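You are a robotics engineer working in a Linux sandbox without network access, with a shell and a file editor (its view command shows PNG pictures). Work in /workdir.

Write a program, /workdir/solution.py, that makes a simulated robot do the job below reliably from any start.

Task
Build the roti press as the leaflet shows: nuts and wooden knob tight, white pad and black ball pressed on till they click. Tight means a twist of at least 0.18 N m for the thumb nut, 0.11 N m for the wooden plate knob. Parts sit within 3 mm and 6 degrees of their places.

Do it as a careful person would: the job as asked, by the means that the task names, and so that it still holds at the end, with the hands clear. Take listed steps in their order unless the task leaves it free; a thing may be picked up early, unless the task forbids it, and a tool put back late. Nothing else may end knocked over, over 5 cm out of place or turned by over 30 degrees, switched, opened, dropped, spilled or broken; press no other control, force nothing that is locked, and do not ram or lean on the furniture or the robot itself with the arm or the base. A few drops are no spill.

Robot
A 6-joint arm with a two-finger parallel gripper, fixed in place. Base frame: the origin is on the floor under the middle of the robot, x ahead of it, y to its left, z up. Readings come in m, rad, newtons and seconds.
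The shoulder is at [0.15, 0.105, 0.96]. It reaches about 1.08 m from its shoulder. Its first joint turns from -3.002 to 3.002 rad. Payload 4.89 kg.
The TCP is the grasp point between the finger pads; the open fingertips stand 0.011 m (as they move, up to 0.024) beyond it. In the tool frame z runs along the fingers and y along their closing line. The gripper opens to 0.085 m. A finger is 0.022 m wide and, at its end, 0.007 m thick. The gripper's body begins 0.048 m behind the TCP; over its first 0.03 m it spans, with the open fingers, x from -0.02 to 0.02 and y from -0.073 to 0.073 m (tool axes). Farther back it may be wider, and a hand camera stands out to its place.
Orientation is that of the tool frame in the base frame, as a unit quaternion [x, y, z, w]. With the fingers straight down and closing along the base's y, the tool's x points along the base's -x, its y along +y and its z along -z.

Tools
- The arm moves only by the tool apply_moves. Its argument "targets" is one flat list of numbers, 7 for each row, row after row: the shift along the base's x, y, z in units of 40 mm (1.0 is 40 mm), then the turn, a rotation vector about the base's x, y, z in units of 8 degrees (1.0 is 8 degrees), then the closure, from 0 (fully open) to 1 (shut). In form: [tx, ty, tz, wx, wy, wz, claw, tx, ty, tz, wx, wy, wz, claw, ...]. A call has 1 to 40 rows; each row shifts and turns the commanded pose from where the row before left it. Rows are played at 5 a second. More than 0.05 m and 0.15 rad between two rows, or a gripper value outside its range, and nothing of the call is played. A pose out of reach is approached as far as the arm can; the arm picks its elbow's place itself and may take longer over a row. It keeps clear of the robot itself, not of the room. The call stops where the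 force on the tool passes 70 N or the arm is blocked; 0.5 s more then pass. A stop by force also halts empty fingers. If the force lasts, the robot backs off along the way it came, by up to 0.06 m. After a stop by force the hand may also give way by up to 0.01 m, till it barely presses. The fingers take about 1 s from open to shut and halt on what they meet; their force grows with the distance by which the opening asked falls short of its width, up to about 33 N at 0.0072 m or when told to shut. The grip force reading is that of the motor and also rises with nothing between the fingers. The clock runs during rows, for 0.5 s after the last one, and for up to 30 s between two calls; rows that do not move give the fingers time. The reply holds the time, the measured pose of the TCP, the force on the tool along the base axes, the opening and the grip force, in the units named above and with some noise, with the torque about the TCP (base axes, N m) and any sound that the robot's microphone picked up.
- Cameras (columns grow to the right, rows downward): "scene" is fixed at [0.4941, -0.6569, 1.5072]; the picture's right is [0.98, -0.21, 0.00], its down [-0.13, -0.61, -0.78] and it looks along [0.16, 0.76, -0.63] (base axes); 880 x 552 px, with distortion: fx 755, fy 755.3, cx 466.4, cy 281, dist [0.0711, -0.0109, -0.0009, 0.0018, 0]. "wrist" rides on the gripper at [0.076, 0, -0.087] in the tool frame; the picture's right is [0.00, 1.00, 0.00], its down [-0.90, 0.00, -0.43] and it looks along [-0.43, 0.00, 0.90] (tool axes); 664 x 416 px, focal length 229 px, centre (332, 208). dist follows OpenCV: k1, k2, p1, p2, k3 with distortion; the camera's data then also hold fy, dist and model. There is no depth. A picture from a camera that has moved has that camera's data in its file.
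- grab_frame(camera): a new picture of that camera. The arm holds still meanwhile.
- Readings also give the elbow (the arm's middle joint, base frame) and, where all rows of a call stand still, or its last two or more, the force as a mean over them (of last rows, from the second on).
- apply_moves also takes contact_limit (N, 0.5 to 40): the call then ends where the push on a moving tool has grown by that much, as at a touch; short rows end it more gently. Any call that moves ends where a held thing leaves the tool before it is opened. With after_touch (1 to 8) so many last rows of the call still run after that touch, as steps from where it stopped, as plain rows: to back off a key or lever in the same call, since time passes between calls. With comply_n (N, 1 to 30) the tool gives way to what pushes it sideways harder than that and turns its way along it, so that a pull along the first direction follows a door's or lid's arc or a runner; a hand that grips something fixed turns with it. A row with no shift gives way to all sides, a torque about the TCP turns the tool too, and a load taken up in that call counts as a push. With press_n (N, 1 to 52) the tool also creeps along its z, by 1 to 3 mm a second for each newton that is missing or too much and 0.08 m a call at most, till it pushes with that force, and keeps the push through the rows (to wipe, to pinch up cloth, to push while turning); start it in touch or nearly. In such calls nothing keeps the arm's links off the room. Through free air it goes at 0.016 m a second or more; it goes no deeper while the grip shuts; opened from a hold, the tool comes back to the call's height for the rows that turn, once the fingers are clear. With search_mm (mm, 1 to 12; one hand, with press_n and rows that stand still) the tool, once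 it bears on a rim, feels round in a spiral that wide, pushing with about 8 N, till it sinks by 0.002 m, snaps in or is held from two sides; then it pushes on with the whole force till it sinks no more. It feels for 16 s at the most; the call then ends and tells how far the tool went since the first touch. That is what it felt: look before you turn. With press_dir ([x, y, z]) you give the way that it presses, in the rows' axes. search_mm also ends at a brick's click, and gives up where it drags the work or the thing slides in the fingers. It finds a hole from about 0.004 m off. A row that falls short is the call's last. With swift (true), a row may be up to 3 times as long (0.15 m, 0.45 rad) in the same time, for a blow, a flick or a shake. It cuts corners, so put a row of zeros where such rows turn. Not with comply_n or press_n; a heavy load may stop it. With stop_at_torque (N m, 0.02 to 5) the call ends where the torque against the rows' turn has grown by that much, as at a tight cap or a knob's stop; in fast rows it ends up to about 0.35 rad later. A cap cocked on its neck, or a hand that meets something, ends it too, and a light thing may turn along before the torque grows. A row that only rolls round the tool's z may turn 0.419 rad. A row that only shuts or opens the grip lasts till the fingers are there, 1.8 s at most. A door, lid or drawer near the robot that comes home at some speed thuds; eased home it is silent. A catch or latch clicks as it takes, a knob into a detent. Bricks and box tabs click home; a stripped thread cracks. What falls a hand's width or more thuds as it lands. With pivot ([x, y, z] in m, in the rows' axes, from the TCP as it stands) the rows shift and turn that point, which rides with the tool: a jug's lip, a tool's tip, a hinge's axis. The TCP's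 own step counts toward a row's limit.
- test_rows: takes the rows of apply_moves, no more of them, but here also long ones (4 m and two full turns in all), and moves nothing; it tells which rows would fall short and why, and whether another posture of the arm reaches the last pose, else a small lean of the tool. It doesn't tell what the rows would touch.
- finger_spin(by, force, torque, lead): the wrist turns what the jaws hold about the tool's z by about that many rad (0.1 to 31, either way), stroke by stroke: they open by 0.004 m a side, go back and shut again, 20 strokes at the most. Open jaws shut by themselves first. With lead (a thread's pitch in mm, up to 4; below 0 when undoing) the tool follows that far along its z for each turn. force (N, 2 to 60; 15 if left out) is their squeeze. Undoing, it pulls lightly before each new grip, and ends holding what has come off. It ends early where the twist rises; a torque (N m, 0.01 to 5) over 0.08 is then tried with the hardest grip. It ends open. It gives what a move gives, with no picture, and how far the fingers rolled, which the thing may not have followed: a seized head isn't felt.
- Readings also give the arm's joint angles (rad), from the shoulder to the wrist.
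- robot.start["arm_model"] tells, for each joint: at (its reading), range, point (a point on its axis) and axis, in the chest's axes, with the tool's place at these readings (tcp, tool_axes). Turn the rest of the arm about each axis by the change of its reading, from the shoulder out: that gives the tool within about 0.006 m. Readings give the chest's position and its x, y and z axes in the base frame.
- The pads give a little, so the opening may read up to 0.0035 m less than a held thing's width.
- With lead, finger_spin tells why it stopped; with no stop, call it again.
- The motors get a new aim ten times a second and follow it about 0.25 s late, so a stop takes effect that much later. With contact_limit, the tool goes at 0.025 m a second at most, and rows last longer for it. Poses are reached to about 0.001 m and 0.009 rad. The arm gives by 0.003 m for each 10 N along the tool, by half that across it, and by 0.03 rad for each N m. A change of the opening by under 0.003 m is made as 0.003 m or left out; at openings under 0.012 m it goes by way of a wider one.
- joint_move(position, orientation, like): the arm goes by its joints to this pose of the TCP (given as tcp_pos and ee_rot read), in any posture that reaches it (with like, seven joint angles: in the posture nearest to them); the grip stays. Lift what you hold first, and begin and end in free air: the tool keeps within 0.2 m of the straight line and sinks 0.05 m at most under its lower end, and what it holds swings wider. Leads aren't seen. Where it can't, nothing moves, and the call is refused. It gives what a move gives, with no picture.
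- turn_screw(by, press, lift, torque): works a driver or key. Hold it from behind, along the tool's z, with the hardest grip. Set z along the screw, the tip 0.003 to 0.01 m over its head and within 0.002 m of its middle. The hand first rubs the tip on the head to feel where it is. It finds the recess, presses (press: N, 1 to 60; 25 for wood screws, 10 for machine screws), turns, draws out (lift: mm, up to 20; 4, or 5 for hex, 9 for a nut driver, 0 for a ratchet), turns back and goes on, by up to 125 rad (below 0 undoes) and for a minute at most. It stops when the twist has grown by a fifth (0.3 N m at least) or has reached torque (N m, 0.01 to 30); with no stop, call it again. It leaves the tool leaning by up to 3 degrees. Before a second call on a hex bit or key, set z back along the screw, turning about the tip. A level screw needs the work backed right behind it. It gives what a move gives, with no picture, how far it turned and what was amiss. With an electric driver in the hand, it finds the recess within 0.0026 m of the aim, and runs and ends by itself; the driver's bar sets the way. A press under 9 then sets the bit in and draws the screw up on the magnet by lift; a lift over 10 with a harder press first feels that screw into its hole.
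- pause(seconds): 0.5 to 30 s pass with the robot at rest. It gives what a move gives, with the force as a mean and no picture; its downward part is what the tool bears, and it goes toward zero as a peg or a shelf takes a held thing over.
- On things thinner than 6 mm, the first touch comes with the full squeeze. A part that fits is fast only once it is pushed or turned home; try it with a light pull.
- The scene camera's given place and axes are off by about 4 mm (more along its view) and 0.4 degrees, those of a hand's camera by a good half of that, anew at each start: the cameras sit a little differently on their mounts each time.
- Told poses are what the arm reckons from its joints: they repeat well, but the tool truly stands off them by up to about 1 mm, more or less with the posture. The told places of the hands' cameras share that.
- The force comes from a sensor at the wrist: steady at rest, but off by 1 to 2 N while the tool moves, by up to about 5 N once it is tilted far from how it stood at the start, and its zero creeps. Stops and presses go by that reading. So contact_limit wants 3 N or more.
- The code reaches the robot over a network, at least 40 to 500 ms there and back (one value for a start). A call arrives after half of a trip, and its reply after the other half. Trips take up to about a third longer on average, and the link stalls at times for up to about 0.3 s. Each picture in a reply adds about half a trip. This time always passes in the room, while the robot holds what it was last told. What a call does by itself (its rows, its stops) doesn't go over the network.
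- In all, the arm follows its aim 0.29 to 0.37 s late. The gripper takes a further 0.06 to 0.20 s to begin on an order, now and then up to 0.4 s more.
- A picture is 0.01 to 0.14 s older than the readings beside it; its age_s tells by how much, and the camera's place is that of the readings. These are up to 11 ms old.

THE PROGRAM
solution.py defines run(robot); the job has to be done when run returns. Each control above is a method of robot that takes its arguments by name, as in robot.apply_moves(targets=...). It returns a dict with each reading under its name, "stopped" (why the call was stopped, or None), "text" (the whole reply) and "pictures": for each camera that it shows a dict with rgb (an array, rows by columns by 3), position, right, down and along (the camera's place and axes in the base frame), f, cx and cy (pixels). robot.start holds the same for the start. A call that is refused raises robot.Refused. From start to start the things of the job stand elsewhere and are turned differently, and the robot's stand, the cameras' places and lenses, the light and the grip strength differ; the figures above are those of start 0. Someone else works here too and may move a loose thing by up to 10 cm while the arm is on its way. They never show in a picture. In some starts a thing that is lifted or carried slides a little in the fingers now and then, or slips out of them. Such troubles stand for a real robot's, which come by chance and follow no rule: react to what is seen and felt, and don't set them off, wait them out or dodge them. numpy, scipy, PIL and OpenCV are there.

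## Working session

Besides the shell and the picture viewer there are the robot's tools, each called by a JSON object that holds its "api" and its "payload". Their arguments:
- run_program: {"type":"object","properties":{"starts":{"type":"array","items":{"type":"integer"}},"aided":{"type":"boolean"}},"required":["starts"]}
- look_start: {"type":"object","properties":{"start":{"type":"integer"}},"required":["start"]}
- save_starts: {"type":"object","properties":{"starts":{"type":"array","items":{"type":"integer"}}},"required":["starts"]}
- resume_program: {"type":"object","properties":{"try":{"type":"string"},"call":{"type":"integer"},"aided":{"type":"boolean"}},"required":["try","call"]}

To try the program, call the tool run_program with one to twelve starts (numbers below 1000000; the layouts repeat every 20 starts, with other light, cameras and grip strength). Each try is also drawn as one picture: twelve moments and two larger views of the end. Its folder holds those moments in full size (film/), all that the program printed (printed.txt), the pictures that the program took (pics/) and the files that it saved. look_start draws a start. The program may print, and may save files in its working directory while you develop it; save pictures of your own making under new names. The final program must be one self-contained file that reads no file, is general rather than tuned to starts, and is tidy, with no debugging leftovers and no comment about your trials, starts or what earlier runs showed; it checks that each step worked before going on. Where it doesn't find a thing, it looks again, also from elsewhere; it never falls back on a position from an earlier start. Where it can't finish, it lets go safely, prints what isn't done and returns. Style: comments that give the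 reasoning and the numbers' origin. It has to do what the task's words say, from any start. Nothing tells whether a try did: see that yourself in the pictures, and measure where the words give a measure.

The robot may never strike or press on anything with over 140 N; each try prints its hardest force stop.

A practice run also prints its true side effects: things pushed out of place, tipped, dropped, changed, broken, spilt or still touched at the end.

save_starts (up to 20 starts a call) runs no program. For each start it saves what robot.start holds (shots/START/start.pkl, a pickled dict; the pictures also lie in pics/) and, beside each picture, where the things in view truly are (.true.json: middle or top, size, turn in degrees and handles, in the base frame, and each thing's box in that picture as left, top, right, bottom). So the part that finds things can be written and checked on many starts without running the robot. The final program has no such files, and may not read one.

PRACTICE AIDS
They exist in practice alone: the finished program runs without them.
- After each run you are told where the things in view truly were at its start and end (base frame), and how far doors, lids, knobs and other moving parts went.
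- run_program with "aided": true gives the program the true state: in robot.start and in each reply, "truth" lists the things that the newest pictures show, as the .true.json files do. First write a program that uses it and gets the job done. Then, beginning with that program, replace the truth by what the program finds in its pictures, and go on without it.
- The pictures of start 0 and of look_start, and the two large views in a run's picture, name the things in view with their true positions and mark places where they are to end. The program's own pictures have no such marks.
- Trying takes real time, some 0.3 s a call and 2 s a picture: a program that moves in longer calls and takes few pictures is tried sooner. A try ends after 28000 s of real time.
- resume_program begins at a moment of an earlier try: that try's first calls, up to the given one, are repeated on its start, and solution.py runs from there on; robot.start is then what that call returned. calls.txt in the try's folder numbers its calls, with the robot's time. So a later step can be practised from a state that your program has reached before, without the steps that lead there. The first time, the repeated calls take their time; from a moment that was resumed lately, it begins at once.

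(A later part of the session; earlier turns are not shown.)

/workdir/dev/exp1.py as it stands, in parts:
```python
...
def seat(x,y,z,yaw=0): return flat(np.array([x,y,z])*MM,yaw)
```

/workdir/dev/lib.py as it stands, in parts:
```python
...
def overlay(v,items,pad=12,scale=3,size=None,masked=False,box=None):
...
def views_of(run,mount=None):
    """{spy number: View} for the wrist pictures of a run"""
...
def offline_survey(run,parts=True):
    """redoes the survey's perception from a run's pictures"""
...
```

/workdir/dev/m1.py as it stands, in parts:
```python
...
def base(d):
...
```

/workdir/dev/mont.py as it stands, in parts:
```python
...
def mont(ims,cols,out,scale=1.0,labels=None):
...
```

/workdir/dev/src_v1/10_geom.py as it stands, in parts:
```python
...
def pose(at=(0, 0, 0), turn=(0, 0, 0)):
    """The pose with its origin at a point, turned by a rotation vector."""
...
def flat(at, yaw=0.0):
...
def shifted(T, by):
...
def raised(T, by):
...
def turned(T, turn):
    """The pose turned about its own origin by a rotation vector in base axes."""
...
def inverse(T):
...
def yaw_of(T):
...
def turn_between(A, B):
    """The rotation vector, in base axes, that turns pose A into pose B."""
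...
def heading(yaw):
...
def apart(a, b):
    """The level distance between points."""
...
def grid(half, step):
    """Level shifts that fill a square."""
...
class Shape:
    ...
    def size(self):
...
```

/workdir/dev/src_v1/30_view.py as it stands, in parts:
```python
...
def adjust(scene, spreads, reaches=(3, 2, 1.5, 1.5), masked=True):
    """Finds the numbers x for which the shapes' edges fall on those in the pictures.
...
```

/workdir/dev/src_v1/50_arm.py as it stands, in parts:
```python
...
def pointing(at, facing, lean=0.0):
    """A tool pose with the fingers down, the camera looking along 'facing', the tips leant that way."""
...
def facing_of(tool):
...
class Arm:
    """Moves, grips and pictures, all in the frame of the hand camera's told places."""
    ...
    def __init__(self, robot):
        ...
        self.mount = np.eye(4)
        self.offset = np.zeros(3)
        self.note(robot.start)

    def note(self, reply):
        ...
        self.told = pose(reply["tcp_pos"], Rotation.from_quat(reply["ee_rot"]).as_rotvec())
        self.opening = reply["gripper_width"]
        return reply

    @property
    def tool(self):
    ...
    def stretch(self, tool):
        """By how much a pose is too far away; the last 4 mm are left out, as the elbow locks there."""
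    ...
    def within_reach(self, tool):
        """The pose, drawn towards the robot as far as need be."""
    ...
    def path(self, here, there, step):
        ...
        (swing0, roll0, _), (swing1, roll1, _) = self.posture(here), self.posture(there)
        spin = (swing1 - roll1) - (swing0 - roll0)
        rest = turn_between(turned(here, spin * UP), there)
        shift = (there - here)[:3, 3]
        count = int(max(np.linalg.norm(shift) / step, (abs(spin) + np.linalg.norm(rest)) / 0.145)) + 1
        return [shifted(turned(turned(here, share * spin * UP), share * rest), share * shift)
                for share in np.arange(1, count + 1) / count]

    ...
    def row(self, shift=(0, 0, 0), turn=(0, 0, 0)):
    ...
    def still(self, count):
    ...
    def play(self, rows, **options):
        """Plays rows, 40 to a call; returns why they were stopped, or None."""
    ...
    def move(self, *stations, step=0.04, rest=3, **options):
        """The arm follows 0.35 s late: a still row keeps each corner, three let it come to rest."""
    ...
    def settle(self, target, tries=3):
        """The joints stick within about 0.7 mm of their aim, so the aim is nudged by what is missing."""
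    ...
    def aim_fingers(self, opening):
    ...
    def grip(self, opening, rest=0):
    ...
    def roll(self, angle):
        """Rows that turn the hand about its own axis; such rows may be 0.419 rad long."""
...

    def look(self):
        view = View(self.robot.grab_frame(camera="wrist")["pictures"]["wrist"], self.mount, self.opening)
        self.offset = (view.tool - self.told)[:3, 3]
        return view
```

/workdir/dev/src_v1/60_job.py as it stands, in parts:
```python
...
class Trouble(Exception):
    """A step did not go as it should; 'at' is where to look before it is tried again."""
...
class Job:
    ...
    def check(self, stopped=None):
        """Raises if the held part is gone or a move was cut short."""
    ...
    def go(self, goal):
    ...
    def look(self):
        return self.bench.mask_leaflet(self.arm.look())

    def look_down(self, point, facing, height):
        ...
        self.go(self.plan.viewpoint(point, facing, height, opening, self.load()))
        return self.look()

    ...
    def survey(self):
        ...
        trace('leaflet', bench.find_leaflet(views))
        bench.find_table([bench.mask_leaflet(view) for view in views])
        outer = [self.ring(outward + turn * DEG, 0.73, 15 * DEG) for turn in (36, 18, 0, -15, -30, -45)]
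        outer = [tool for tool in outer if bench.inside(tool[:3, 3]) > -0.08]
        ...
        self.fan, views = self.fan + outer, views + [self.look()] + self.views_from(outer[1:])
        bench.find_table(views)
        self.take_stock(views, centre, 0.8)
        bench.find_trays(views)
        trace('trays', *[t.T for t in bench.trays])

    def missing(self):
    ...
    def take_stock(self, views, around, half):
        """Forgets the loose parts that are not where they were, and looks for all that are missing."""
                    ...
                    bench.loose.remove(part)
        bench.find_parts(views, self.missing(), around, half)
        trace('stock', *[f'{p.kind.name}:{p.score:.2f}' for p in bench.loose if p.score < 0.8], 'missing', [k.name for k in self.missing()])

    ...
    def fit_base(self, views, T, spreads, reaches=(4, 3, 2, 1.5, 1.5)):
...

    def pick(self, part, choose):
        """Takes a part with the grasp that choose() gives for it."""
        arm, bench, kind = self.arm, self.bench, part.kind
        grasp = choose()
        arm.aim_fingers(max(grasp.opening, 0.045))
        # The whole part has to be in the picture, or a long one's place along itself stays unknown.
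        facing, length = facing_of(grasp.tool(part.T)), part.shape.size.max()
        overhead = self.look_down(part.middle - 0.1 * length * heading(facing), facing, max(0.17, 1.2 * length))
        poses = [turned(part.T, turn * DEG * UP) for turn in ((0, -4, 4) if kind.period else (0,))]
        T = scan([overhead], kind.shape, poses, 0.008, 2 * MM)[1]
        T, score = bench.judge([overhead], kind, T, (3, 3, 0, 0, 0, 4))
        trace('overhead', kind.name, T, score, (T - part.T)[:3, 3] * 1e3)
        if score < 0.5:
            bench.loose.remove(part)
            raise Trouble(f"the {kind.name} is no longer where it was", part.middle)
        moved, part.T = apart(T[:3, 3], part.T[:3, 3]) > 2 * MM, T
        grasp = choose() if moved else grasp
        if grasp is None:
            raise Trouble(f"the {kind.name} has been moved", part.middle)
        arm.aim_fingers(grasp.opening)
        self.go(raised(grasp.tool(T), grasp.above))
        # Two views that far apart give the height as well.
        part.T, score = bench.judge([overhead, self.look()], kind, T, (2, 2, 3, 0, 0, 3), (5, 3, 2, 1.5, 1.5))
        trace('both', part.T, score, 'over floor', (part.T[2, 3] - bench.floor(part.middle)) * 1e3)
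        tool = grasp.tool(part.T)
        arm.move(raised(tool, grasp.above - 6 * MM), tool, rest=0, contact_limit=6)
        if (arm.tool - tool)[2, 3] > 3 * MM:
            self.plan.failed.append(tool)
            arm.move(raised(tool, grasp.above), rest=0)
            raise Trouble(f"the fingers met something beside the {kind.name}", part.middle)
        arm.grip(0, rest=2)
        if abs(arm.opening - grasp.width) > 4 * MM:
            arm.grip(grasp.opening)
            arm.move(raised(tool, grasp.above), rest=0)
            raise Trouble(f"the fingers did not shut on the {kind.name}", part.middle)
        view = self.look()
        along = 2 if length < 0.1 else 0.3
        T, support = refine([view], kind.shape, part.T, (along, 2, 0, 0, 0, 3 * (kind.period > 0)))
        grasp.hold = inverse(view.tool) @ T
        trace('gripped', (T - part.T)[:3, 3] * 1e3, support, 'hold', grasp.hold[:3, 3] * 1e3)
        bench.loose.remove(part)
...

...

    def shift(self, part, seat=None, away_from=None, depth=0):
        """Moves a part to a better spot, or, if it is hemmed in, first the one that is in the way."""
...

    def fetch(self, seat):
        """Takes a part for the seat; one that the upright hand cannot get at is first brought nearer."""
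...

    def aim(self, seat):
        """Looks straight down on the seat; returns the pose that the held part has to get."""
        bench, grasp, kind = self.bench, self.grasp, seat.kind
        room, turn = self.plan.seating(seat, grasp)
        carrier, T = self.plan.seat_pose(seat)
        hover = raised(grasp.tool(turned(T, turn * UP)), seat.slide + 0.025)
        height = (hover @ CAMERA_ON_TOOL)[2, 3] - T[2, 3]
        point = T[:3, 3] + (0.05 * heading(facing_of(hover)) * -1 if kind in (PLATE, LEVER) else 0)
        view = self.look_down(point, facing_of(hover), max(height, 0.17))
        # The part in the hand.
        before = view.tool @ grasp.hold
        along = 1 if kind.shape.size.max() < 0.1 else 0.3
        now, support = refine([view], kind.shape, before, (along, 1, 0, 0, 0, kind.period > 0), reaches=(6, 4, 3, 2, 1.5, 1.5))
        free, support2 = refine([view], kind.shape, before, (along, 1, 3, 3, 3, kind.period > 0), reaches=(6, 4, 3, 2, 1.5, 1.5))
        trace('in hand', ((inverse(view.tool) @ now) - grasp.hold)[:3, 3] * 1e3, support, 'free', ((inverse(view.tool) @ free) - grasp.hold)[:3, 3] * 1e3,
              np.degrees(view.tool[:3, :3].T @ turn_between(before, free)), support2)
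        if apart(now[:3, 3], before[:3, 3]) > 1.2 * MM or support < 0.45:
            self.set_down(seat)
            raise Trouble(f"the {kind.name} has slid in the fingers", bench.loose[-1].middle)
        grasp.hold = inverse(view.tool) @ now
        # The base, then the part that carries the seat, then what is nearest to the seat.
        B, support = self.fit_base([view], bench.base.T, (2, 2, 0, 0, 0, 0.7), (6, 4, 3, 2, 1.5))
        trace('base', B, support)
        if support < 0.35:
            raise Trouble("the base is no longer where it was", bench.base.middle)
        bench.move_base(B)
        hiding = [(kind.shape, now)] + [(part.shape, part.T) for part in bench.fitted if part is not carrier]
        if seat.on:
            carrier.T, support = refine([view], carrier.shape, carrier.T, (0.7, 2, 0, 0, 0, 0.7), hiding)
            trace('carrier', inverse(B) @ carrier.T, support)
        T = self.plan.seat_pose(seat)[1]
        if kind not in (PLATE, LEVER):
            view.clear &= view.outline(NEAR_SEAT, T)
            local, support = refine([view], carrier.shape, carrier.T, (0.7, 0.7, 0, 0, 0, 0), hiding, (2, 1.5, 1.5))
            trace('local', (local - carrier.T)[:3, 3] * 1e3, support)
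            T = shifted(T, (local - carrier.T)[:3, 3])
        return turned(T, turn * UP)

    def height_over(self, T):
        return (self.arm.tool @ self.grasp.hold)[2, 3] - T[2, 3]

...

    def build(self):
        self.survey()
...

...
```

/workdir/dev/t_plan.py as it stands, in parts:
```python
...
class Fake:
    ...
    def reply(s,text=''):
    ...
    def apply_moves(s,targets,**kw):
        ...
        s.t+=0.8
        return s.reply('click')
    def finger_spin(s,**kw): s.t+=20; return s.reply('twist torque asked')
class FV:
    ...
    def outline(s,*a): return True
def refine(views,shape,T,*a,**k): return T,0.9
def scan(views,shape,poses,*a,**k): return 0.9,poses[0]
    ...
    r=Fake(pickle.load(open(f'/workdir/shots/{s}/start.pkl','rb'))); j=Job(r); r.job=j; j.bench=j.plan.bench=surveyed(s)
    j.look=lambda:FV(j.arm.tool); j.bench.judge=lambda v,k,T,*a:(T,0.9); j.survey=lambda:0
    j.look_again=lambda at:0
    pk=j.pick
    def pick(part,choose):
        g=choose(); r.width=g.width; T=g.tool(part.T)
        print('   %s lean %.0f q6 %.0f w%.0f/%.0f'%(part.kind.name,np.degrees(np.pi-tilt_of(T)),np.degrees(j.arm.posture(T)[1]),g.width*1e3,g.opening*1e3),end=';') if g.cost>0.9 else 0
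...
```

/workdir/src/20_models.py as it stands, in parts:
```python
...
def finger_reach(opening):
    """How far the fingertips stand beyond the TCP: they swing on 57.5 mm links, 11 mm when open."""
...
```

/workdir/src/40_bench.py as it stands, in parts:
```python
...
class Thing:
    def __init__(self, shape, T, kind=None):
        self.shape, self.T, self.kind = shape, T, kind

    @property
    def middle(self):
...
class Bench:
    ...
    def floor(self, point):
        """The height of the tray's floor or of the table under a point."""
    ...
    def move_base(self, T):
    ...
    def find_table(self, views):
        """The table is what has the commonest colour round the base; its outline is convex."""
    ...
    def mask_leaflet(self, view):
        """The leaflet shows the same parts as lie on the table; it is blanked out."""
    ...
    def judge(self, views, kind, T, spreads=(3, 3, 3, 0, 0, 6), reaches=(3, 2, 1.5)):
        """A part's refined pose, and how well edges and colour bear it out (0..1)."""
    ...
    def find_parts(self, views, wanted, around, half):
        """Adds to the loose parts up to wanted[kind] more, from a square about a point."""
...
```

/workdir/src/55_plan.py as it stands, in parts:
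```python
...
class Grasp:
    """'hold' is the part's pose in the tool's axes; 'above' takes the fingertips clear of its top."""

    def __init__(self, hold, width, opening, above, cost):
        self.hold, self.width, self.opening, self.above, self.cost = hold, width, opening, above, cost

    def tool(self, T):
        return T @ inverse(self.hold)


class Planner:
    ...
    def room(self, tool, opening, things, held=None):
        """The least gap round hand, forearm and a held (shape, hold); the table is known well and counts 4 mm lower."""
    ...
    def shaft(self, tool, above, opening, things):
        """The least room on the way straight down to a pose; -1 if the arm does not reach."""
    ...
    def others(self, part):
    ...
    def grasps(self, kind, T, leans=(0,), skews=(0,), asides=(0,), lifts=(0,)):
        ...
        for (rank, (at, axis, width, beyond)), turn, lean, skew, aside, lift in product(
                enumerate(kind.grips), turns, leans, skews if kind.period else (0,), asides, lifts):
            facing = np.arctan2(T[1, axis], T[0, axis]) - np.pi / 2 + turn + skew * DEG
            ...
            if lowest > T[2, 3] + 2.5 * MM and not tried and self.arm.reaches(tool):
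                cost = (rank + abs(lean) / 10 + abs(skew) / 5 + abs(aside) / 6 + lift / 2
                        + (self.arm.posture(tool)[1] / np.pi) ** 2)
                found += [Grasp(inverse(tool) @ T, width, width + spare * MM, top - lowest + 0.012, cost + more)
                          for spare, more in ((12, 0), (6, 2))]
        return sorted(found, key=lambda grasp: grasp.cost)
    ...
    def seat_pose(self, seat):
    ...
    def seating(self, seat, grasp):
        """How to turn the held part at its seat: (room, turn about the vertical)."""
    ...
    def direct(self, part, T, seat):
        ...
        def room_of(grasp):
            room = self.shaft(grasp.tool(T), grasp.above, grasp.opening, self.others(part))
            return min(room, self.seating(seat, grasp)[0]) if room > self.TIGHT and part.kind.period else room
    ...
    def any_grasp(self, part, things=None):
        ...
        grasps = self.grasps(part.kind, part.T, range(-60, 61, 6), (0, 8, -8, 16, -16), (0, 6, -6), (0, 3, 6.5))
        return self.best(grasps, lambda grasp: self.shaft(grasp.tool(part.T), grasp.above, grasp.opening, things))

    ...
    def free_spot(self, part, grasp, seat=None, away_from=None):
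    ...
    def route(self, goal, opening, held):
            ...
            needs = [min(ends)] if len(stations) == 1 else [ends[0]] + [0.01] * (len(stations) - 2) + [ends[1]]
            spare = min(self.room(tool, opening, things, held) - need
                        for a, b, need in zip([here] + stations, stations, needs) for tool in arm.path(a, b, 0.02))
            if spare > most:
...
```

```bash
cd /workdir && python3 - <<'EOF'
import re
def sub(f,a,b,n=1):
    s=open(f).read(); assert s.count(a)>=1,(f,a); open(f,'w').write(s.replace(a,b) if n==0 else s.replace(a,b,n))
f='src/55_plan.py'
sub(f,'''    """'hold' is the part's pose in the tool's axes; 'above' takes the fingertips clear of its top."""

    def __init__(self, hold, width, opening, above, cost):
        self.hold, self.width, self.opening, self.above, self.cost = hold, width, opening, above, cost

    def tool(self, T):
        return T @ inverse(self.hold)
''','''    """'hold' is the held part's pose in the tool's axes; 'above' takes the fingertips clear of its top.

    The closing fingers turn the part by 'skew'.
    """

    CLEAR = 0.012

    def __init__(self, hold, skew, width, opening, depth, cost):
        self.hold, self.skew, self.width, self.opening, self.cost = hold, skew, width, opening, cost
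        self.above = depth + self.CLEAR
        self.seen, self.support = hold, 1.0   # how the hand camera saw the part as the fingers shut

    def tool(self, T):
        return T @ inverse(self.hold)

    def onto(self, T):
        """The tool pose for taking the part from a pose."""
        return self.tool(turned(T, self.skew * UP))
''')
sub(f,'skews if kind.period else (0,)','skews if kind.period == np.pi else (0,)')
sub(f,'''                found += [Grasp(inverse(tool) @ T, width, width + spare * MM, top - lowest + 0.012, cost + more)
                          for spare, more in ((12, 0), (6, 2))]''','''                hold, span = inverse(tool) @ turned(T, skew * DEG * UP), width + 0.022 * abs(skew) * DEG
                found += [Grasp(hold, skew * DEG, width, span + spare * MM, top - lowest, cost + more)
                          for spare, more in ((12, 0), (6, 2))]''')
sub(f,'room = self.shaft(grasp.tool(T), grasp.above, grasp.opening, self.others(part))','room = self.shaft(grasp.onto(T), grasp.above, grasp.opening, self.others(part))')
sub(f,'grasp.tool(part.T)','grasp.onto(part.T)',0)

f='src/50_arm.py'
sub(f,'''        self.offset = np.zeros(3)
''','''        self.offset = np.zeros(3)
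        self.clicks = 0
''')
sub(f,'''        self.opening = reply["gripper_width"]
''','''        self.opening = reply["gripper_width"]
        self.clicks += any(line.startswith("heard") and ("snap" in line or "click" in line)
                           for line in reply.get("text", "").splitlines())
''')

f='src/60_job.py'
sub(f,'''    def look(self):
        return self.bench.mask_leaflet(self.arm.look())

''','')
sub(f,'self.look()','self.arm.look()',0)
sub(f,'''        bench.find_table(views)
        self.take_stock(views, centre, 0.8)''','''        bench.find_table([bench.mask_leaflet(view) for view in views])
        self.take_stock(views, centre, 0.8)''')
sub(f,'''        bench.find_parts(views, self.missing(), around, half)''','''        bench.find_parts([bench.mask_leaflet(view) for view in views], self.missing(), around, half)''')
sub(f,"trace('trays', *[t.T for t in bench.trays])","trace('trays', *[t.T for t in bench.trays], *[t.score for t in bench.trays])")
s=open(f).read()
a=s.index('    def pick(self'); b=s.index('    def shift(self')
s=s[:a]+'''    def pick(self, part, choose):
        """Takes a part with the grasp that choose() gives for it."""
        arm, bench, kind = self.arm, self.bench, part.kind
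        grasp = choose()
        arm.aim_fingers(max(grasp.opening, 0.045))
        # The whole part has to be in the picture, or a long one's place along itself stays unknown.
        facing, length = facing_of(grasp.onto(part.T)), part.shape.size.max()
        overhead = self.look_down(part.middle - 0.1 * length * heading(facing), facing, max(0.17, 1.2 * length))
        poses = [turned(part.T, turn * DEG * UP) for turn in ((0, -4, 4) if kind.period else (0,))]
        T = scan([overhead], kind.shape, poses, 0.008, 2 * MM)[1]
        T, score = bench.judge([overhead], kind, T, (3, 3, 0, 0, 0, 4))
        trace('overhead', kind.name, T, score, (T - part.T)[:3, 3] * 1e3)
        if score < 0.5:
            bench.loose.remove(part)
            raise Trouble(f"the {kind.name} is no longer where it was", part.middle)
        moved, part.T = apart(T[:3, 3], part.T[:3, 3]) > 2 * MM, T
        grasp = choose() if moved else grasp
        if grasp is None:
            raise Trouble(f"the {kind.name} has been moved", part.middle)
        arm.aim_fingers(grasp.opening)
        self.go(raised(grasp.onto(T), grasp.above))
        # Two views that far apart give the height as well.
        part.T, score = bench.judge([overhead, arm.look()], kind, T, (2, 2, 3, 0, 0, 3), (5, 3, 2, 1.5, 1.5))
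        trace('both', part.T, score, 'over floor', (part.T[2, 3] - bench.floor(part.middle)) * 1e3, 'cost', grasp.cost)
        if score < 0.4:
            raise Trouble(f"the {kind.name} has been moved", part.middle)
        tool = grasp.onto(part.T)
        if arm.move(raised(tool, grasp.above - 6 * MM), tool, rest=0, contact_limit=6):
            # A finger has met a rim or the like; 5 mm of the part between the fingers will still do.
            arm.move(raised(arm.tool, 1.5 * MM), rest=1)
            if (arm.tool - tool)[2, 3] > max(grasp.above - Grasp.CLEAR - 5 * MM, 2.5 * MM):
                self.plan.failed.append(tool)
                arm.move(raised(tool, grasp.above), rest=0)
                raise Trouble(f"the fingers met something beside the {kind.name}", part.middle)
        arm.grip(0, rest=2)
        if abs(arm.opening - grasp.width) > 4 * MM:
            self.plan.failed.append(tool)
            arm.grip(grasp.opening)
            arm.move(raised(tool, grasp.above), rest=0)
            raise Trouble(f"the fingers did not shut on the {kind.name}", part.middle)
        view = arm.look()
        along = 2 if length < 0.1 else 0.3
        T, support = refine([view], kind.shape, turned(part.T, grasp.skew * UP), (along, 2, 0, 0, 0, 3 * (kind.period > 0)))
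        grasp.hold = inverse(view.tool) @ T
        bench.loose.remove(part)
        self.held, self.grasp = part, grasp
        grasp.seen, grasp.support = self.in_hand(view, [0])
        trace('gripped', (T - part.T)[:3, 3] * 1e3, support, 'hold', grasp.hold[:3, 3] * 1e3, 'seen', (grasp.seen - grasp.hold)[:3, 3] * 1e3, grasp.support)
        self.check(arm.move(raised(arm.tool, min(grasp.above, 0.025)), step=0.015, rest=0))

    def in_hand(self, view, drops):
        """The held part's pose in the tool's axes, and its support; it may have slid down by about one of the drops (mm)."""
        fits = [refine([view], self.held.shape, raised(view.tool @ self.grasp.hold, -drop * MM),
                       (0.05, 0.05, 2, 0, 0, 0), reaches=(3, 2, 1.5, 1.5)) for drop in drops]
        T, support = max(fits, key=lambda fit: fit[1])
        return inverse(view.tool) @ T, support

    def check_hold(self, view):
        """Allows for a slide down between the fingers; False if the part is not seen in a known way.

        The fit is set against that at the grasp, so that the model's faults cancel.
        """
        grasp, kind = self.grasp, self.held.kind
        now, support = self.in_hand(view, (0, 3, 6, 9))
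        slide = (now - grasp.seen)[:3, 3]
        trace('in hand', slide * 1e3, support, 'was', grasp.support)
        if np.linalg.norm(slide) > 0.8 * MM and support > 0.45:
            grasp.hold, grasp.seen = shifted(grasp.hold, slide), now
        if kind is BALL:
            # The ball can also roll between the fingers; its flat top shows that.
            centre = pose(kind.grips[0][0])
            T, better = self.rolled(view, view.tool @ grasp.hold @ centre, inverse(centre))
            trace('rolled', np.degrees(turn_between(view.tool @ grasp.hold, T)), better)
            if better > support + 0.1:
                grasp.hold, support = inverse(view.tool) @ T, better
                grasp.seen = grasp.hold
        return support > 0.6 * grasp.support

    def rolled(self, view, centre, back):
        fits = []
        for turn in grid(6 * DEG, 6 * DEG).reshape(-1, 3):
            def place(x):
                return centre @ pose(x[:3], turn + np.r_[x[3:], 0]) @ back

            x, support = adjust(lambda x: [(view, view.pose, self.held.shape, place(x), ())],
                                [0.1 * MM, 0.1 * MM, MM, 3 * DEG, 3 * DEG])
            fits.append((place(x), support))
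        return max(fits, key=lambda fit: fit[1])

    def let_go(self, spare=8 * MM):
        """Opens and rises clear of the part, which keeps the pose that it has in the hand."""
        part, self.held = self.held, None
        part.T = self.arm.tool @ self.grasp.hold
        self.arm.grip(self.grasp.width + spare)
        self.arm.move(self.arm.within_reach(raised(self.arm.tool, self.grasp.above + 0.01)), step=0.02)
        return part

    def set_down(self, seat=None, away_from=None):
        """Sets the held part on a free spot."""
        part, grasp = self.held, self.grasp
        part.T = self.arm.tool @ grasp.hold
        T = self.plan.free_spot(part, grasp, seat, away_from)
        T = self.plan.free_spot(part, grasp) if T is None else T
        if T is None:
            raise Trouble("there is no free spot")
        trace('set down', part.kind.name, T)
        tool = grasp.tool(T)
        # The last 0.06 m go by feel, in case a part has been moved there.
        self.go(self.arm.within_reach(raised(tool, 0.06)))
        self.arm.move(raised(tool, 0.02), raised(tool, -0.01), rest=0, contact_limit=5)
        self.check()
        trace('touch', (self.arm.tool - tool)[:3, 3] * 1e3)
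        if (self.arm.tool - tool)[2, 3] > 0.012:
            self.arm.move(raised(self.arm.tool, 0.03), rest=0)
            raise Trouble("something lies on the spot", T[:3, 3])
        self.let_go(0.012)
        part.T = flat((*part.T[:2, 3], T[2, 3]), yaw_of(part.T))
        self.bench.loose.append(part)

'''+s[b:]
a=s.index('    def aim(self'); 
s=s[:a]+'''    def aim(self, seat):
        """Looks straight down on the seat; returns the pose that the held part has to get."""
        bench, grasp, kind = self.bench, self.grasp, seat.kind
        turn = self.plan.seating(seat, grasp)[1]
        carrier, T = self.plan.seat_pose(seat)
        hover = raised(grasp.tool(turned(T, turn * UP)), seat.slide + 0.025)
        height = (hover @ CAMERA_ON_TOOL)[2, 3] - T[2, 3]
        point = T[:3, 3] - (kind in (PLATE, LEVER)) * 0.05 * heading(facing_of(hover))
        view = self.look_down(point, facing_of(hover), max(height, 0.17))
        if not self.check_hold(view) and not self.held.regrasped:
            self.held.regrasped = True
            self.set_down(seat)
            raise Trouble(f"the {kind.name} has shifted in the fingers", bench.loose[-1].middle)
        # The base, then the part that carries the seat, then what is nearest to the seat.
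        B, support = self.fit_base([view], bench.base.T, (2, 2, 0, 0, 0, 0.7), (6, 4, 3, 2, 1.5))
        trace('base', B, support)
        if support < 0.35:
            raise Trouble("the base is no longer where it was", bench.base.middle)
        bench.move_base(B)
        hiding = [(kind.shape, view.tool @ grasp.hold)]
        hiding += [(part.shape, part.T) for part in bench.fitted if part is not carrier]
        if seat.on:
            carrier.T, support = refine([view], carrier.shape, carrier.T, (0.7, 2, 0, 0, 0, 0.7), hiding)
            trace('carrier', inverse(B) @ carrier.T, support)
        T = self.plan.seat_pose(seat)[1]
        if kind not in (PLATE, LEVER):
            view.clear &= view.outline(NEAR_SEAT, T)
            local, support = refine([view], carrier.shape, carrier.T, (0.7, 0.7, 0, 0, 0, 0), hiding, (2, 1.5, 1.5))
            trace('local', (local - carrier.T)[:3, 3] * 1e3, support)
            T = shifted(T, (local - carrier.T)[:3, 3])
        return turned(T, turn * UP)

    def height_over(self, T):
        return (self.arm.tool @ self.grasp.hold)[2, 3] - T[2, 3]

    def lower_onto(self, seat, T):
        """Lowers the held part onto its studs, feeling round for them if it lands on top."""
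        arm, tool = self.arm, self.grasp.tool(T)
        # A thread takes hold 6 mm over the seat and a snap 2 mm over it; a miss stops at the stud's top.
        home = 7.3 * MM if seat.torque else 4.5 * MM if seat.clicks else 2.5 * MM
        self.go(raised(tool, seat.slide + 0.01))
        arm.settle(raised(tool, seat.slide + 0.01))
        arm.move(raised(tool, -3 * MM), rest=0, contact_limit=4 if seat.kind.period == 0 else 6)
        trace('touch', (arm.tool @ self.grasp.hold - T)[:3, 3] * 1e3)
        for searches in range(3):
            self.check()
            if self.height_over(T) > home:
                self.check_hold(arm.look())   # a part that has slid down seems to stand too high
            if self.height_over(T) < home:
                return
            if searches == 2 or seat.kind in (PLATE, LEVER):
                break
            arm.play(arm.still(5), press_n=10, search_mm=3)
            trace('search', (arm.tool @ self.grasp.hold - T)[:3, 3] * 1e3)
        arm.move(raised(arm.tool, seat.slide + 0.015 - self.height_over(T)), step=0.01, rest=0)
        raise Trouble(f"the {seat.kind.name} did not go on")

    def screw(self, seat, T):
        """Runs the part down its thread in long strokes of the wrist, then tightens it."""
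        arm, (at, _, width, beyond) = self.arm, seat.kind.grips[0]
        centre = (arm.tool @ self.grasp.hold)[:3, 3]
        if apart(centre, T[:3, 3]) < 1.2 * MM:
            centre[:2] = T[:2, 3]
        # The hand lets go and centres itself on the stud, or it would drag the press round as it turns.
        self.held = None
        arm.grip(width + 8 * MM)
        tool = pointing((*centre[:2], T[2, 3] + 5.5 * MM + at[2] - beyond + finger_reach(width)), facing_of(arm.tool))
        arm.move(tool, rest=1)
        arm.settle(tool)
        # Each thread is six turns long at 1 mm a turn; the last half turn is left to finger_spin.
        left, end, stopped = 5.5 * 2 * np.pi, Arm.ROLL - 0.05, None
        while left > 0.1 and not stopped:
            stroke = min(left, 2 * end)
            arm.play(arm.roll(-end - arm.reply["joint angles"][-1]) + [arm.row(-UP * MM * stroke / (2 * np.pi))])
            start = arm.reply["joint angles"][-1]
            arm.grip(width - 3 * MM)
            stopped = arm.play(arm.roll(stroke), stop_at_torque=0.12)
            left -= arm.reply["joint angles"][-1] - start
            arm.grip(width + 8 * MM)
        arm.play(arm.roll(-0.8 - arm.reply["joint angles"][-1]))
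        for _ in range(5):
            tight = "rose to the torque" in arm.note(self.robot.finger_spin(by=9.0, torque=seat.torque, lead=1.0))["text"]
            if tight:
                break
        trace('screwed', left, (arm.tool @ self.grasp.hold - T)[:3, 3] * 1e3)
        arm.grip(width + 8 * MM)
        arm.move(raised(tool, 0.03), step=0.02)
        return tight

    def press(self, part, clicks):
        """Pushes on the part's flat top with the shut fingertips till it clicks; a grip would slide at about 30 N."""
        arm = self.arm
        top = part.T[:3, 3] + (part.shape.size[2] + finger_reach(0)) * UP
        tool = pointing(top, facing_of(arm.tool))
        arm.grip(0)
        arm.move(raised(tool, 8 * MM), rest=1)
        arm.move(raised(tool, -6 * MM), rest=0, contact_limit=4)
        trace('on top', (arm.tool - tool)[:3, 3] * 1e3)
        for force in (14, 24, 34, 46):
            if arm.clicks == clicks:
                arm.play(arm.still(8), press_n=force)
                trace('pressed', force, (arm.tool - tool)[:3, 3] * 1e3)
        # The arm's aim lies 0.3 mm a newton under where it stands, so it gets less far than it is sent.
        arm.move(raised(arm.tool, 0.03), step=0.01, rest=0)
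        arm.grip(self.grasp.opening, rest=1)
        return arm.clicks > clicks

    def locate(self, part, T):
        """Finds a part that has just been put on; True if it is where it belongs."""
        kind, long = part.kind, part.kind in (PLATE, LEVER)
        for overhead in ((True,) if long else (False, True)):
            view = self.look_down(T[:3, 3], facing_of(self.arm.tool), 0.3 if long else 0.17) if overhead else self.arm.look()
            found, score = self.bench.judge([view], kind, T, (3, 3, 0, 0, 0, 2), (6, 4, 3, 2, 1.5))
            off = inverse(T) @ found
            trace('placed', off[:3, 3] * 1e3, np.degrees(yaw_of(off)), score)
            if score > 0.4 and np.abs(off[:2, 3]).max() < 3 * MM and abs(yaw_of(off)) < 3 * DEG:
                part.T = found if long else T
                return True
        return False

    def fit(self, seat):
        if not self.held:
            self.fetch(seat)
        part, clicks = self.held, self.arm.clicks
        T = self.aim(seat)
        self.lower_onto(seat, T)
        if seat.torque:
            fast = self.screw(seat, T)
        else:
            self.let_go()
            fast = not seat.clicks or self.press(part, clicks)
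        if not self.locate(part, T):
            raise Trouble(f"the {seat.kind.name} is not on its seat", T[:3, 3])
        self.bench.fitted.append(part)
        if not fast:
            print(f"not done: the {seat.kind.name} is on, but it did not", "get tight" if seat.torque else "click")

'''+s[s.index('    def build(self'):]
open(f,'w').write(s)
sub('src/40_bench.py','''        self.shape, self.T, self.kind = shape, T, kind
''','''        self.shape, self.T, self.kind = shape, T, kind
        self.regrasped = False
''')
EOF
cat > dev/t_ball.py <<'EOF'
exec(open('/workdir/dev/lib.py').read())
run='runs/009_start6'
b,vs,M=offline_survey(run,False); V=views_of(run,M)
def trace(*w): print(*w)
import types
for kind,H,ns in ((BALL,pose((-0.00029,0.00005,0.03823),(0,np.pi,0)),(503,506)),(LOW,pose((0.0001,-0.00016,0.03142),(0,np.pi,0)),(36,39)),(LOW,pose((-0.00028,-0.00011,0.03197),(0,np.pi,0)),(56,59))):
    j=Job.__new__(Job); j.held=Thing(kind.shape,None,kind); j.grasp=g=Grasp(H,0,0.03,0.04,0.01,0)
    g.seen,g.support=j.in_hand(V[ns[0]],[0]); print(j.check_hold(V[ns[1]]))
    if kind is BALL: im=overlay(V[ns[1]],[(BALL.shape,V[ns[1]].tool@g.hold)],box=(287,205,377,285),scale=5,masked=True)
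mont([im],1,'v/m.png')
EOF
python3 dev/t_ball.py
sed -i 's/j.look=lambda/j.arm.look=lambda/' dev/t_plan.py; sed -i "s/    j.look_again=lambda at:0/    j.look_again=lambda at:0; j.rolled=lambda *a:(np.eye(4),0)/; s/return s.reply('click')/return s.reply('heard: snap' if 'press_n' in kw else '')/; s/'twist torque asked'/'rose to the torque'/; s/g.tool(part.T)/g.onto(part.T)/" dev/t_plan.py; timeout 500 python3 dev/t_plan.py 0 1 2 3 5 6
```

```text
in hand [ 0.   -0.01 -1.15] 0.4537180789186114 was 0.6900562283342283
rolled [-8.11 -3.01  0.04] 0.7225646779179025
True
in hand [-0.    0.01  2.82] 0.8647253978169889 was 0.7948977368273061
True
in hand [-0.02 -0.    1.2 ] 0.7754502307915321 was 0.8932038834951457
True
   low block lean 0 q6 -44 w52/64;   low block lean 0 q6 73 w52/64;   cap lean 0 q6 -58 w52/64;   tall block lean 12 q6 4 w52/64;   set down tall block [873.2 146.6 743.5 | 133.0 t0.0]
   lever lean 0 q6 -8 w14/26;   cap lean 0 q6 25 w20/32;   set down cap [798.2 71.6 743.5 | 149.8 t0.0]
   cap lean 0 q6 -65 w52/64;   thumb nut lean 6 q6 38 w26/38;   set down thumb nut [898.2 21.6 743.5 | 1.1 t0.0]
   thumb nut lean 30 q6 -2 w26/38;   set down thumb nut [898.2 46.6 743.5 | -2.6 t0.0]

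start 0 done 17 sim 854 cpu 22
   low block lean 0 q6 -130 w52/64;   cap lean 0 q6 -40 w52/64;   lever lean 0 q6 8 w14/26;
start 1 done 17 sim 796 cpu 5
   low block lean 0 q6 -56 w52/64;   lever lean 0 q6 -11 w14/26;   cap lean 0 q6 30 w20/32;   set down cap [583.4 24.5 737.8 | -132.2 t0.0]

start 2 done 17 sim 800 cpu 12
   low block lean 0 q6 -39 w52/64;   set down tall block [870.4 207.3 743.4 | 120.3 t0.0]
   lever lean 0 q6 7 w14/26;   cap lean 0 q6 46 w20/32;   set down cap [745.4 107.3 743.4 | -137.7 t0.0]
   thumb nut lean 0 q6 72 w26/38;   set down thumb nut [895.4 82.3 743.4 | 0.7 t0.0]
   thumb nut lean 12 q6 46 w26/38;   set down thumb nut [895.4 82.3 743.4 | -1.9 t0.0]

start 3 done 17 sim 849 cpu 29
   low block lean 42 q6 165 w52/70;   set down low block [868.8 149.9 743.4 | 155.0 t0.0]
   low block lean 0 q6 -64 w52/64;   out of reach 0.00957136859483032
   out of reach 0.024696247302746333
   out of reach 0.03783640827805024
   out of reach 0.04888249017010382
   out of reach 0.05775965599602728
   out of reach 0.06441870848028164
   out of reach 0.06883101733469343
   out of reach 0.07098610180860809
   out of reach 0.07089094886825453
   out of reach 0.06857042735298091
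   out of reach 0.06406838367134415
   out of reach 0.05744915813531137
   out of reach 0.04879935317014461
   out of reach 0.03822973049262535
   out of reach 0.025877126797558603
   out of reach 0.011906266393054477
   tall block lean 12 q6 -35 w52/64;   set down tall block [868.8 174.9 743.4 | -141.8 t0.0]
   lever lean 0 q6 -8 w14/26;   thumb nut lean 12 q6 -4 w26/38;   set down thumb nut [893.8 74.9 743.4 | 1.1 t0.0]

start 5 done 17 sim 850 cpu 14
   low block lean 0 q6 -51 w52/64;   cap lean 0 q6 15 w52/64;   lever lean 0 q6 -6 w14/26;   thumb nut lean 0 q6 36 w26/38;   set down thumb nut [878.6 9.6 738.5 | 0.8 t0.0]
   thumb nut lean 18 q6 4 w26/38;   set down thumb nut [878.6 184.6 734.5 | 91.1 t0.0]

start 6 done 17 sim 816 cpu 12
```

View /workdir/v/m.png

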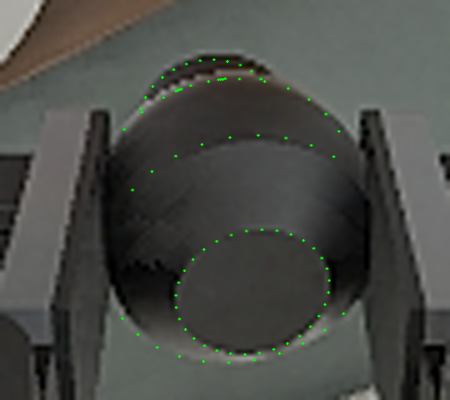

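```bash
cd /workdir && python3 - <<'EOF'
def sub(f,a,b,n=1):
    s=open(f).read(); assert s.count(a)>=1,(f,a); open(f,'w').write(s.replace(a,b) if n==0 else s.replace(a,b,n))
f='src/50_arm.py'
sub(f,'''        spin = (swing1 - roll1) - (swing0 - roll0)
        rest = turn_between(turned(here, spin * UP), there)
''','''        spin = (roll1 - swing1) - (roll0 - swing0)
        rest = turn_between(here @ flat(0, spin), there)
''')
sub(f,'shifted(turned(turned(here, share * spin * UP), share * rest), share * shift)','shifted(turned(here @ flat(0, share * spin), share * rest), share * shift)')
f='src/55_plan.py'
sub(f,'abs(aside) / 6 + lift / 2','abs(aside) / 6 + lift / 1.4')
sub(f,'''            spare = min(self.room(tool, opening, things, held) - need
''','''            spare = min(min(self.room(tool, opening, things, held) - need, 3 * MM - arm.stretch(tool))
''')
sub('src/60_job.py','4.5 * MM if seat.clicks else 2.5 * MM','4.5 * MM if seat.clicks else 3 * MM')
EOF
timeout 500 python3 dev/t_plan.py 5 3
```

```text
   low block lean 42 q6 165 w52/70;   set down low block [868.8 149.9 743.4 | 155.0 t0.0]
   low block lean 0 q6 -64 w52/64;   tall block lean 12 q6 -35 w52/64;   set down tall block [868.8 174.9 743.4 | -141.8 t0.0]
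   thumb nut lean 12 q6 -4 w26/38;   set down thumb nut [893.8 74.9 743.4 | 1.1 t0.0]

start 5 done 17 sim 846 cpu 26
   low block lean 0 q6 -39 w52/64;   set down tall block [870.4 207.3 743.4 | 120.3 t0.0]
   cap lean 0 q6 46 w20/32;   set down cap [745.4 107.3 743.4 | -137.7 t0.0]
   thumb nut lean 0 q6 72 w26/38;   set down thumb nut [895.4 82.3 743.4 | 0.7 t0.0]
   thumb nut lean 12 q6 46 w26/38;   set down thumb nut [895.4 82.3 743.4 | -1.9 t0.0]

start 3 done 17 sim 849 cpu 26
```

{"api": "run_program", "payload": {"starts": [3,5,7,8], "aided": true}}

```text
start 3: the program ran to its end; ended at 411 s after 145 calls; force stops 0; side effects: none; picture: runs/010_start3/film.png
truly, at the start (base frame, m): roti press base middle [0.643, 0.332, 0.792], turned -38.0 degrees; upper press plate middle [0.311, 0.561, 0.757], turned -145.0 degrees; press lever middle [0.41, 0.508, 0.757], turned 35.0 degrees; low bearing block middle [0.822, 0.175, 0.754], turned -48.0 degrees; bearing cap middle [0.588, 0.191, 0.746], turned 108.0 degrees; low bearing block middle [0.87, 0.112, 0.754], turned 166.0 degrees; bearing cap middle [0.789, 0.033, 0.75], turned -44.0 degrees; tall bearing block middle [0.866, 0.219, 0.768], turned -44.0 degrees; bearing cap middle [0.742, 0.124, 0.75], turned -46.0 degrees; tall bearing block middle [0.966, 0.237, 0.764], turned 165.0 degrees; bearing cap middle [0.833, 0.076, 0.75], turned -48.0 degrees; thumb nut middle [0.844, -0.023, 0.751], turned 135.0 degrees; thumb nut middle [0.888, 0.021, 0.751], turned 135.0 degrees; thumb nut middle [0.974, 0.08, 0.751], turned -118.0 degrees; thumb nut middle [0.995, 0.124, 0.751], turned 143.0 degrees; pressure pad middle [0.69, 0.044, 0.754], turned 135.0 degrees
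truly, at the end (base frame, m): roti press base middle [0.643, 0.332, 0.792], turned -38.0 degrees; upper press plate middle [0.311, 0.561, 0.757], turned -145.0 degrees; press lever middle [0.41, 0.508, 0.757], turned 35.0 degrees; low bearing block middle [0.831, 0.182, 0.754], turned 177.0 degrees; bearing cap middle [0.588, 0.191, 0.746], turned 108.0 degrees; low bearing block middle [0.913, 0.083, 0.754], turned 162.0 degrees; bearing cap middle [0.789, 0.033, 0.75], turned -44.0 degrees; tall bearing block middle [0.866, 0.219, 0.768], turned -44.0 degrees; bearing cap middle [0.742, 0.124, 0.75], turned -46.0 degrees; tall bearing block middle [0.966, 0.237, 0.764], turned 165.0 degrees; bearing cap middle [0.833, 0.076, 0.75], turned -48.0 degrees; thumb nut middle [0.844, -0.023, 0.751], turned 135.0 degrees; thumb nut middle [0.888, 0.021, 0.751], turned 135.0 degrees; thumb nut middle [0.974, 0.08, 0.751], turned -118.0 degrees; thumb nut middle [0.995, 0.124, 0.751], turned 143.0 degrees; pressure pad middle [0.69, 0.044, 0.754], turned 135.0 degrees
step 0: the low block is no longer where it was
step 0: the low block has been moved
step 0: the low block has been moved
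step 0: the low block is no longer where it was
not finished: the low block is no longer where it was
real 780 cpu 325 sim 411 calls 145

start 5: the program ran to its end; ended at 294 s after 106 calls; force stops 0; side effects: rp plate is still touched; picture: runs/010_start5/film.png
truly, at the start (base frame, m): roti press base middle [0.644, 0.25, 0.792], turned 51.0 degrees; upper press plate middle [0.372, 0.49, 0.757], turned -136.0 degrees; press lever middle [0.477, 0.452, 0.757], turned 44.0 degrees; low bearing block middle [1.083, 0.287, 0.75], turned -80.0 degrees; bearing cap middle [0.8, 0.073, 0.75], turned 7.0 degrees; low bearing block middle [0.927, 0.065, 0.754], turned 56.0 degrees; bearing cap middle [0.817, -0.001, 0.75], turned -47.0 degrees; tall bearing block middle [0.908, 0.194, 0.768], turned -35.0 degrees; bearing cap middle [0.688, 0.083, 0.751], turned 132.0 degrees; tall bearing block middle [0.994, 0.224, 0.764], turned 129.0 degrees; bearing cap middle [0.863, 0.041, 0.75], turned -51.0 degrees; thumb nut middle [0.869, -0.059, 0.751], turned 132.0 degrees; thumb nut middle [0.915, -0.017, 0.751], turned 132.0 degrees; thumb nut middle [0.961, 0.025, 0.751], turned 132.0 degrees; thumb nut middle [1.007, 0.066, 0.751], turned 132.0 degrees; pressure pad middle [0.718, 0.015, 0.754], turned 132.0 degrees
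truly, at the end (base frame, m): roti press base middle [0.644, 0.25, 0.792], turned 51.0 degrees; upper press plate middle [0.706, 0.276, 0.933], turned -157.0 degrees; press lever middle [0.477, 0.452, 0.757], turned 44.0 degrees; low bearing block middle [0.613, 0.132, 0.782], turned 51.0 degrees; bearing cap middle [0.8, 0.073, 0.75], turned 7.0 degrees; low bearing block middle [0.536, 0.195, 0.782], turned 51.0 degrees; bearing cap middle [0.817, -0.001, 0.75], turned -47.0 degrees; tall bearing block middle [0.908, 0.194, 0.768], turned -35.0 degrees; bearing cap middle [0.688, 0.083, 0.751], turned 132.0 degrees; tall bearing block middle [0.994, 0.224, 0.764], turned 129.0 degrees; bearing cap middle [0.863, 0.041, 0.75], turned -51.0 degrees; thumb nut middle [0.869, -0.059, 0.751], turned 132.0 degrees; thumb nut middle [0.915, -0.017, 0.751], turned 132.0 degrees; thumb nut middle [0.961, 0.025, 0.751], turned 132.0 degrees; thumb nut middle [1.007, 0.066, 0.751], turned 132.0 degrees; pressure pad middle [0.718, 0.015, 0.754], turned 132.0 degrees
step 2: the base is no longer where it was
step 2: the base is no longer where it was
step 2: the base is no longer where it was
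step 2: the base is no longer where it was
not finished: the base is no longer where it was
real 444 cpu 61 sim 293 calls 106

start 7: the program ran to its end; ended at 227 s after 95 calls; force stops 0; side effects: rp plate is still touched; picture: runs/010_start7/film.png
truly, at the start (base frame, m): roti press base middle [0.518, 0.128, 0.792], turned -148.0 degrees; upper press plate middle [0.247, 0.296, 0.757], turned -133.0 degrees; press lever middle [0.354, 0.265, 0.757], turned 47.0 degrees; low bearing block middle [0.751, -0.037, 0.754], turned -48.0 degrees; bearing cap middle [0.663, -0.124, 0.75], turned -42.0 degrees; low bearing block middle [0.806, -0.092, 0.754], turned -46.0 degrees; bearing cap middle [0.718, -0.18, 0.75], turned -44.0 degrees; tall bearing block middle [0.742, 0.077, 0.764], turned 59.0 degrees; bearing cap middle [0.683, -0.061, 0.75], turned -146.0 degrees; tall bearing block middle [0.894, 0.065, 0.764], turned 118.0 degrees; bearing cap middle [0.762, -0.136, 0.75], turned -48.0 degrees; thumb nut middle [0.774, -0.235, 0.751], turned 135.0 degrees; thumb nut middle [0.817, -0.191, 0.751], turned 135.0 degrees; thumb nut middle [0.941, -0.029, 0.747], turned 31.0 degrees; thumb nut middle [0.92, -0.138, 0.751], turned -107.0 degrees; pressure pad middle [0.619, -0.168, 0.754], turned 135.0 degrees
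truly, at the end (base frame, m): roti press base middle [0.518, 0.128, 0.792], turned -148.0 degrees; upper press plate middle [0.582, 0.146, 0.933], turned -164.0 degrees; press lever middle [0.354, 0.265, 0.757], turned 47.0 degrees; low bearing block middle [0.639, 0.143, 0.782], turned 31.0 degrees; bearing cap middle [0.663, -0.124, 0.75], turned -42.0 degrees; bearing cap middle [0.718, -0.18, 0.75], turned -44.0 degrees; tall bearing block middle [0.742, 0.077, 0.764], turned 59.0 degrees; bearing cap middle [0.683, -0.061, 0.75], turned -146.0 degrees; tall bearing block middle [0.894, 0.065, 0.764], turned 118.0 degrees; bearing cap middle [0.762, -0.136, 0.75], turned -48.0 degrees; thumb nut middle [0.774, -0.235, 0.751], turned 135.0 degrees; thumb nut middle [0.817, -0.191, 0.751], turned 135.0 degrees; thumb nut middle [0.941, -0.029, 0.747], turned 31.0 degrees; thumb nut middle [0.92, -0.138, 0.751], turned -107.0 degrees; pressure pad middle [0.619, -0.168, 0.754], turned 135.0 degrees; wooden plate knob middle [0.675, -0.223, 0.759], turned 135.0 degrees
step 2: the base is no longer where it was
step 2: the base is no longer where it was
step 2: the base is no longer where it was
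step 2: the base is no longer where it was
not finished: the base is no longer where it was
real 356 cpu 56 sim 226 calls 95

start 8: the program ran to its end; ended at 215 s after 104 calls; force stops 0; side effects: rp plate is still touched; picture: runs/010_start8/film.png
truly, at the start (base frame, m): roti press base middle [0.636, 0.187, 0.792], turned 151.0 degrees; upper press plate middle [0.301, 0.39, 0.757], turned -133.0 degrees; press lever middle [0.408, 0.357, 0.757], turned 47.0 degrees; low bearing block middle [0.822, 0.034, 0.754], turned -48.0 degrees; bearing cap middle [0.734, -0.054, 0.75], turned -42.0 degrees; low bearing block middle [0.877, -0.021, 0.754], turned -46.0 degrees; bearing cap middle [0.789, -0.109, 0.75], turned -44.0 degrees; tall bearing block middle [1.023, 0.155, 0.764], turned 77.0 degrees; bearing cap middle [0.776, 0.018, 0.75], turned -71.0 degrees; tall bearing block middle [0.921, 0.005, 0.768], turned -20.0 degrees; bearing cap middle [0.833, -0.065, 0.75], turned -48.0 degrees; thumb nut middle [0.844, -0.164, 0.751], turned 135.0 degrees; thumb nut middle [0.888, -0.12, 0.751], turned 135.0 degrees; thumb nut middle [0.932, -0.076, 0.751], turned 135.0 degrees; thumb nut middle [0.966, -0.045, 0.751], turned -42.0 degrees; pressure pad middle [0.69, -0.098, 0.754], turned 135.0 degrees
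truly, at the end (base frame, m): roti press base middle [0.636, 0.187, 0.792], turned 151.0 degrees; upper press plate middle [0.679, 0.274, 0.912], turned -162.0 degrees; press lever middle [0.408, 0.357, 0.757], turned 47.0 degrees; low bearing block middle [0.708, 0.09, 0.782], turned -29.0 degrees; bearing cap middle [0.734, -0.054, 0.75], turned -42.0 degrees; low bearing block middle [0.756, 0.177, 0.782], turned -29.0 degrees; bearing cap middle [0.789, -0.109, 0.75], turned -44.0 degrees; tall bearing block middle [1.023, 0.155, 0.764], turned 77.0 degrees; bearing cap middle [0.776, 0.018, 0.75], turned -71.0 degrees; tall bearing block middle [0.921, 0.005, 0.768], turned -20.0 degrees; bearing cap middle [0.833, -0.065, 0.75], turned -48.0 degrees; thumb nut middle [0.844, -0.164, 0.751], turned 135.0 degrees; thumb nut middle [0.888, -0.12, 0.751], turned 135.0 degrees; thumb nut middle [0.932, -0.076, 0.751], turned 135.0 degrees; thumb nut middle [0.966, -0.045, 0.751], turned -42.0 degrees; pressure pad middle [0.69, -0.098, 0.754], turned 135.0 degrees
step 2: the base is no longer where it was
step 2: the base is no longer where it was
e 172, in judge
    T, support = refine(views, kind.shape, T, spreads, reaches=reaches)
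                 ~~~~~~^^^^^^^^^^^^^^^^^^^^^^^^^^^^^^^^^^^^^^^^^^^^^^^^
  File "/workdir/src/30_view.py", line 172, in refine
    x, support = adjust(lambda x: [(v, v.pose, shape, moved(x), others) for v in views], free @ spreads, reaches)
                 ~~~~~~^^^^^^^^^^^^^^^^^^^^^^^^^^^^^^^^^^^^^^^^^^^^^^^^^^^^^^^^^^^^^^^^^^^^^^^^^^^^^^^^^^^^^^^^^^
  File "/workdir/src/30_view.py", line 143, in adjust
    weight = np.concatenate([m[3] for m in matches])
ValueError: need at least one array to concatenate

real 338 cpu 60 sim 215 calls 104
```

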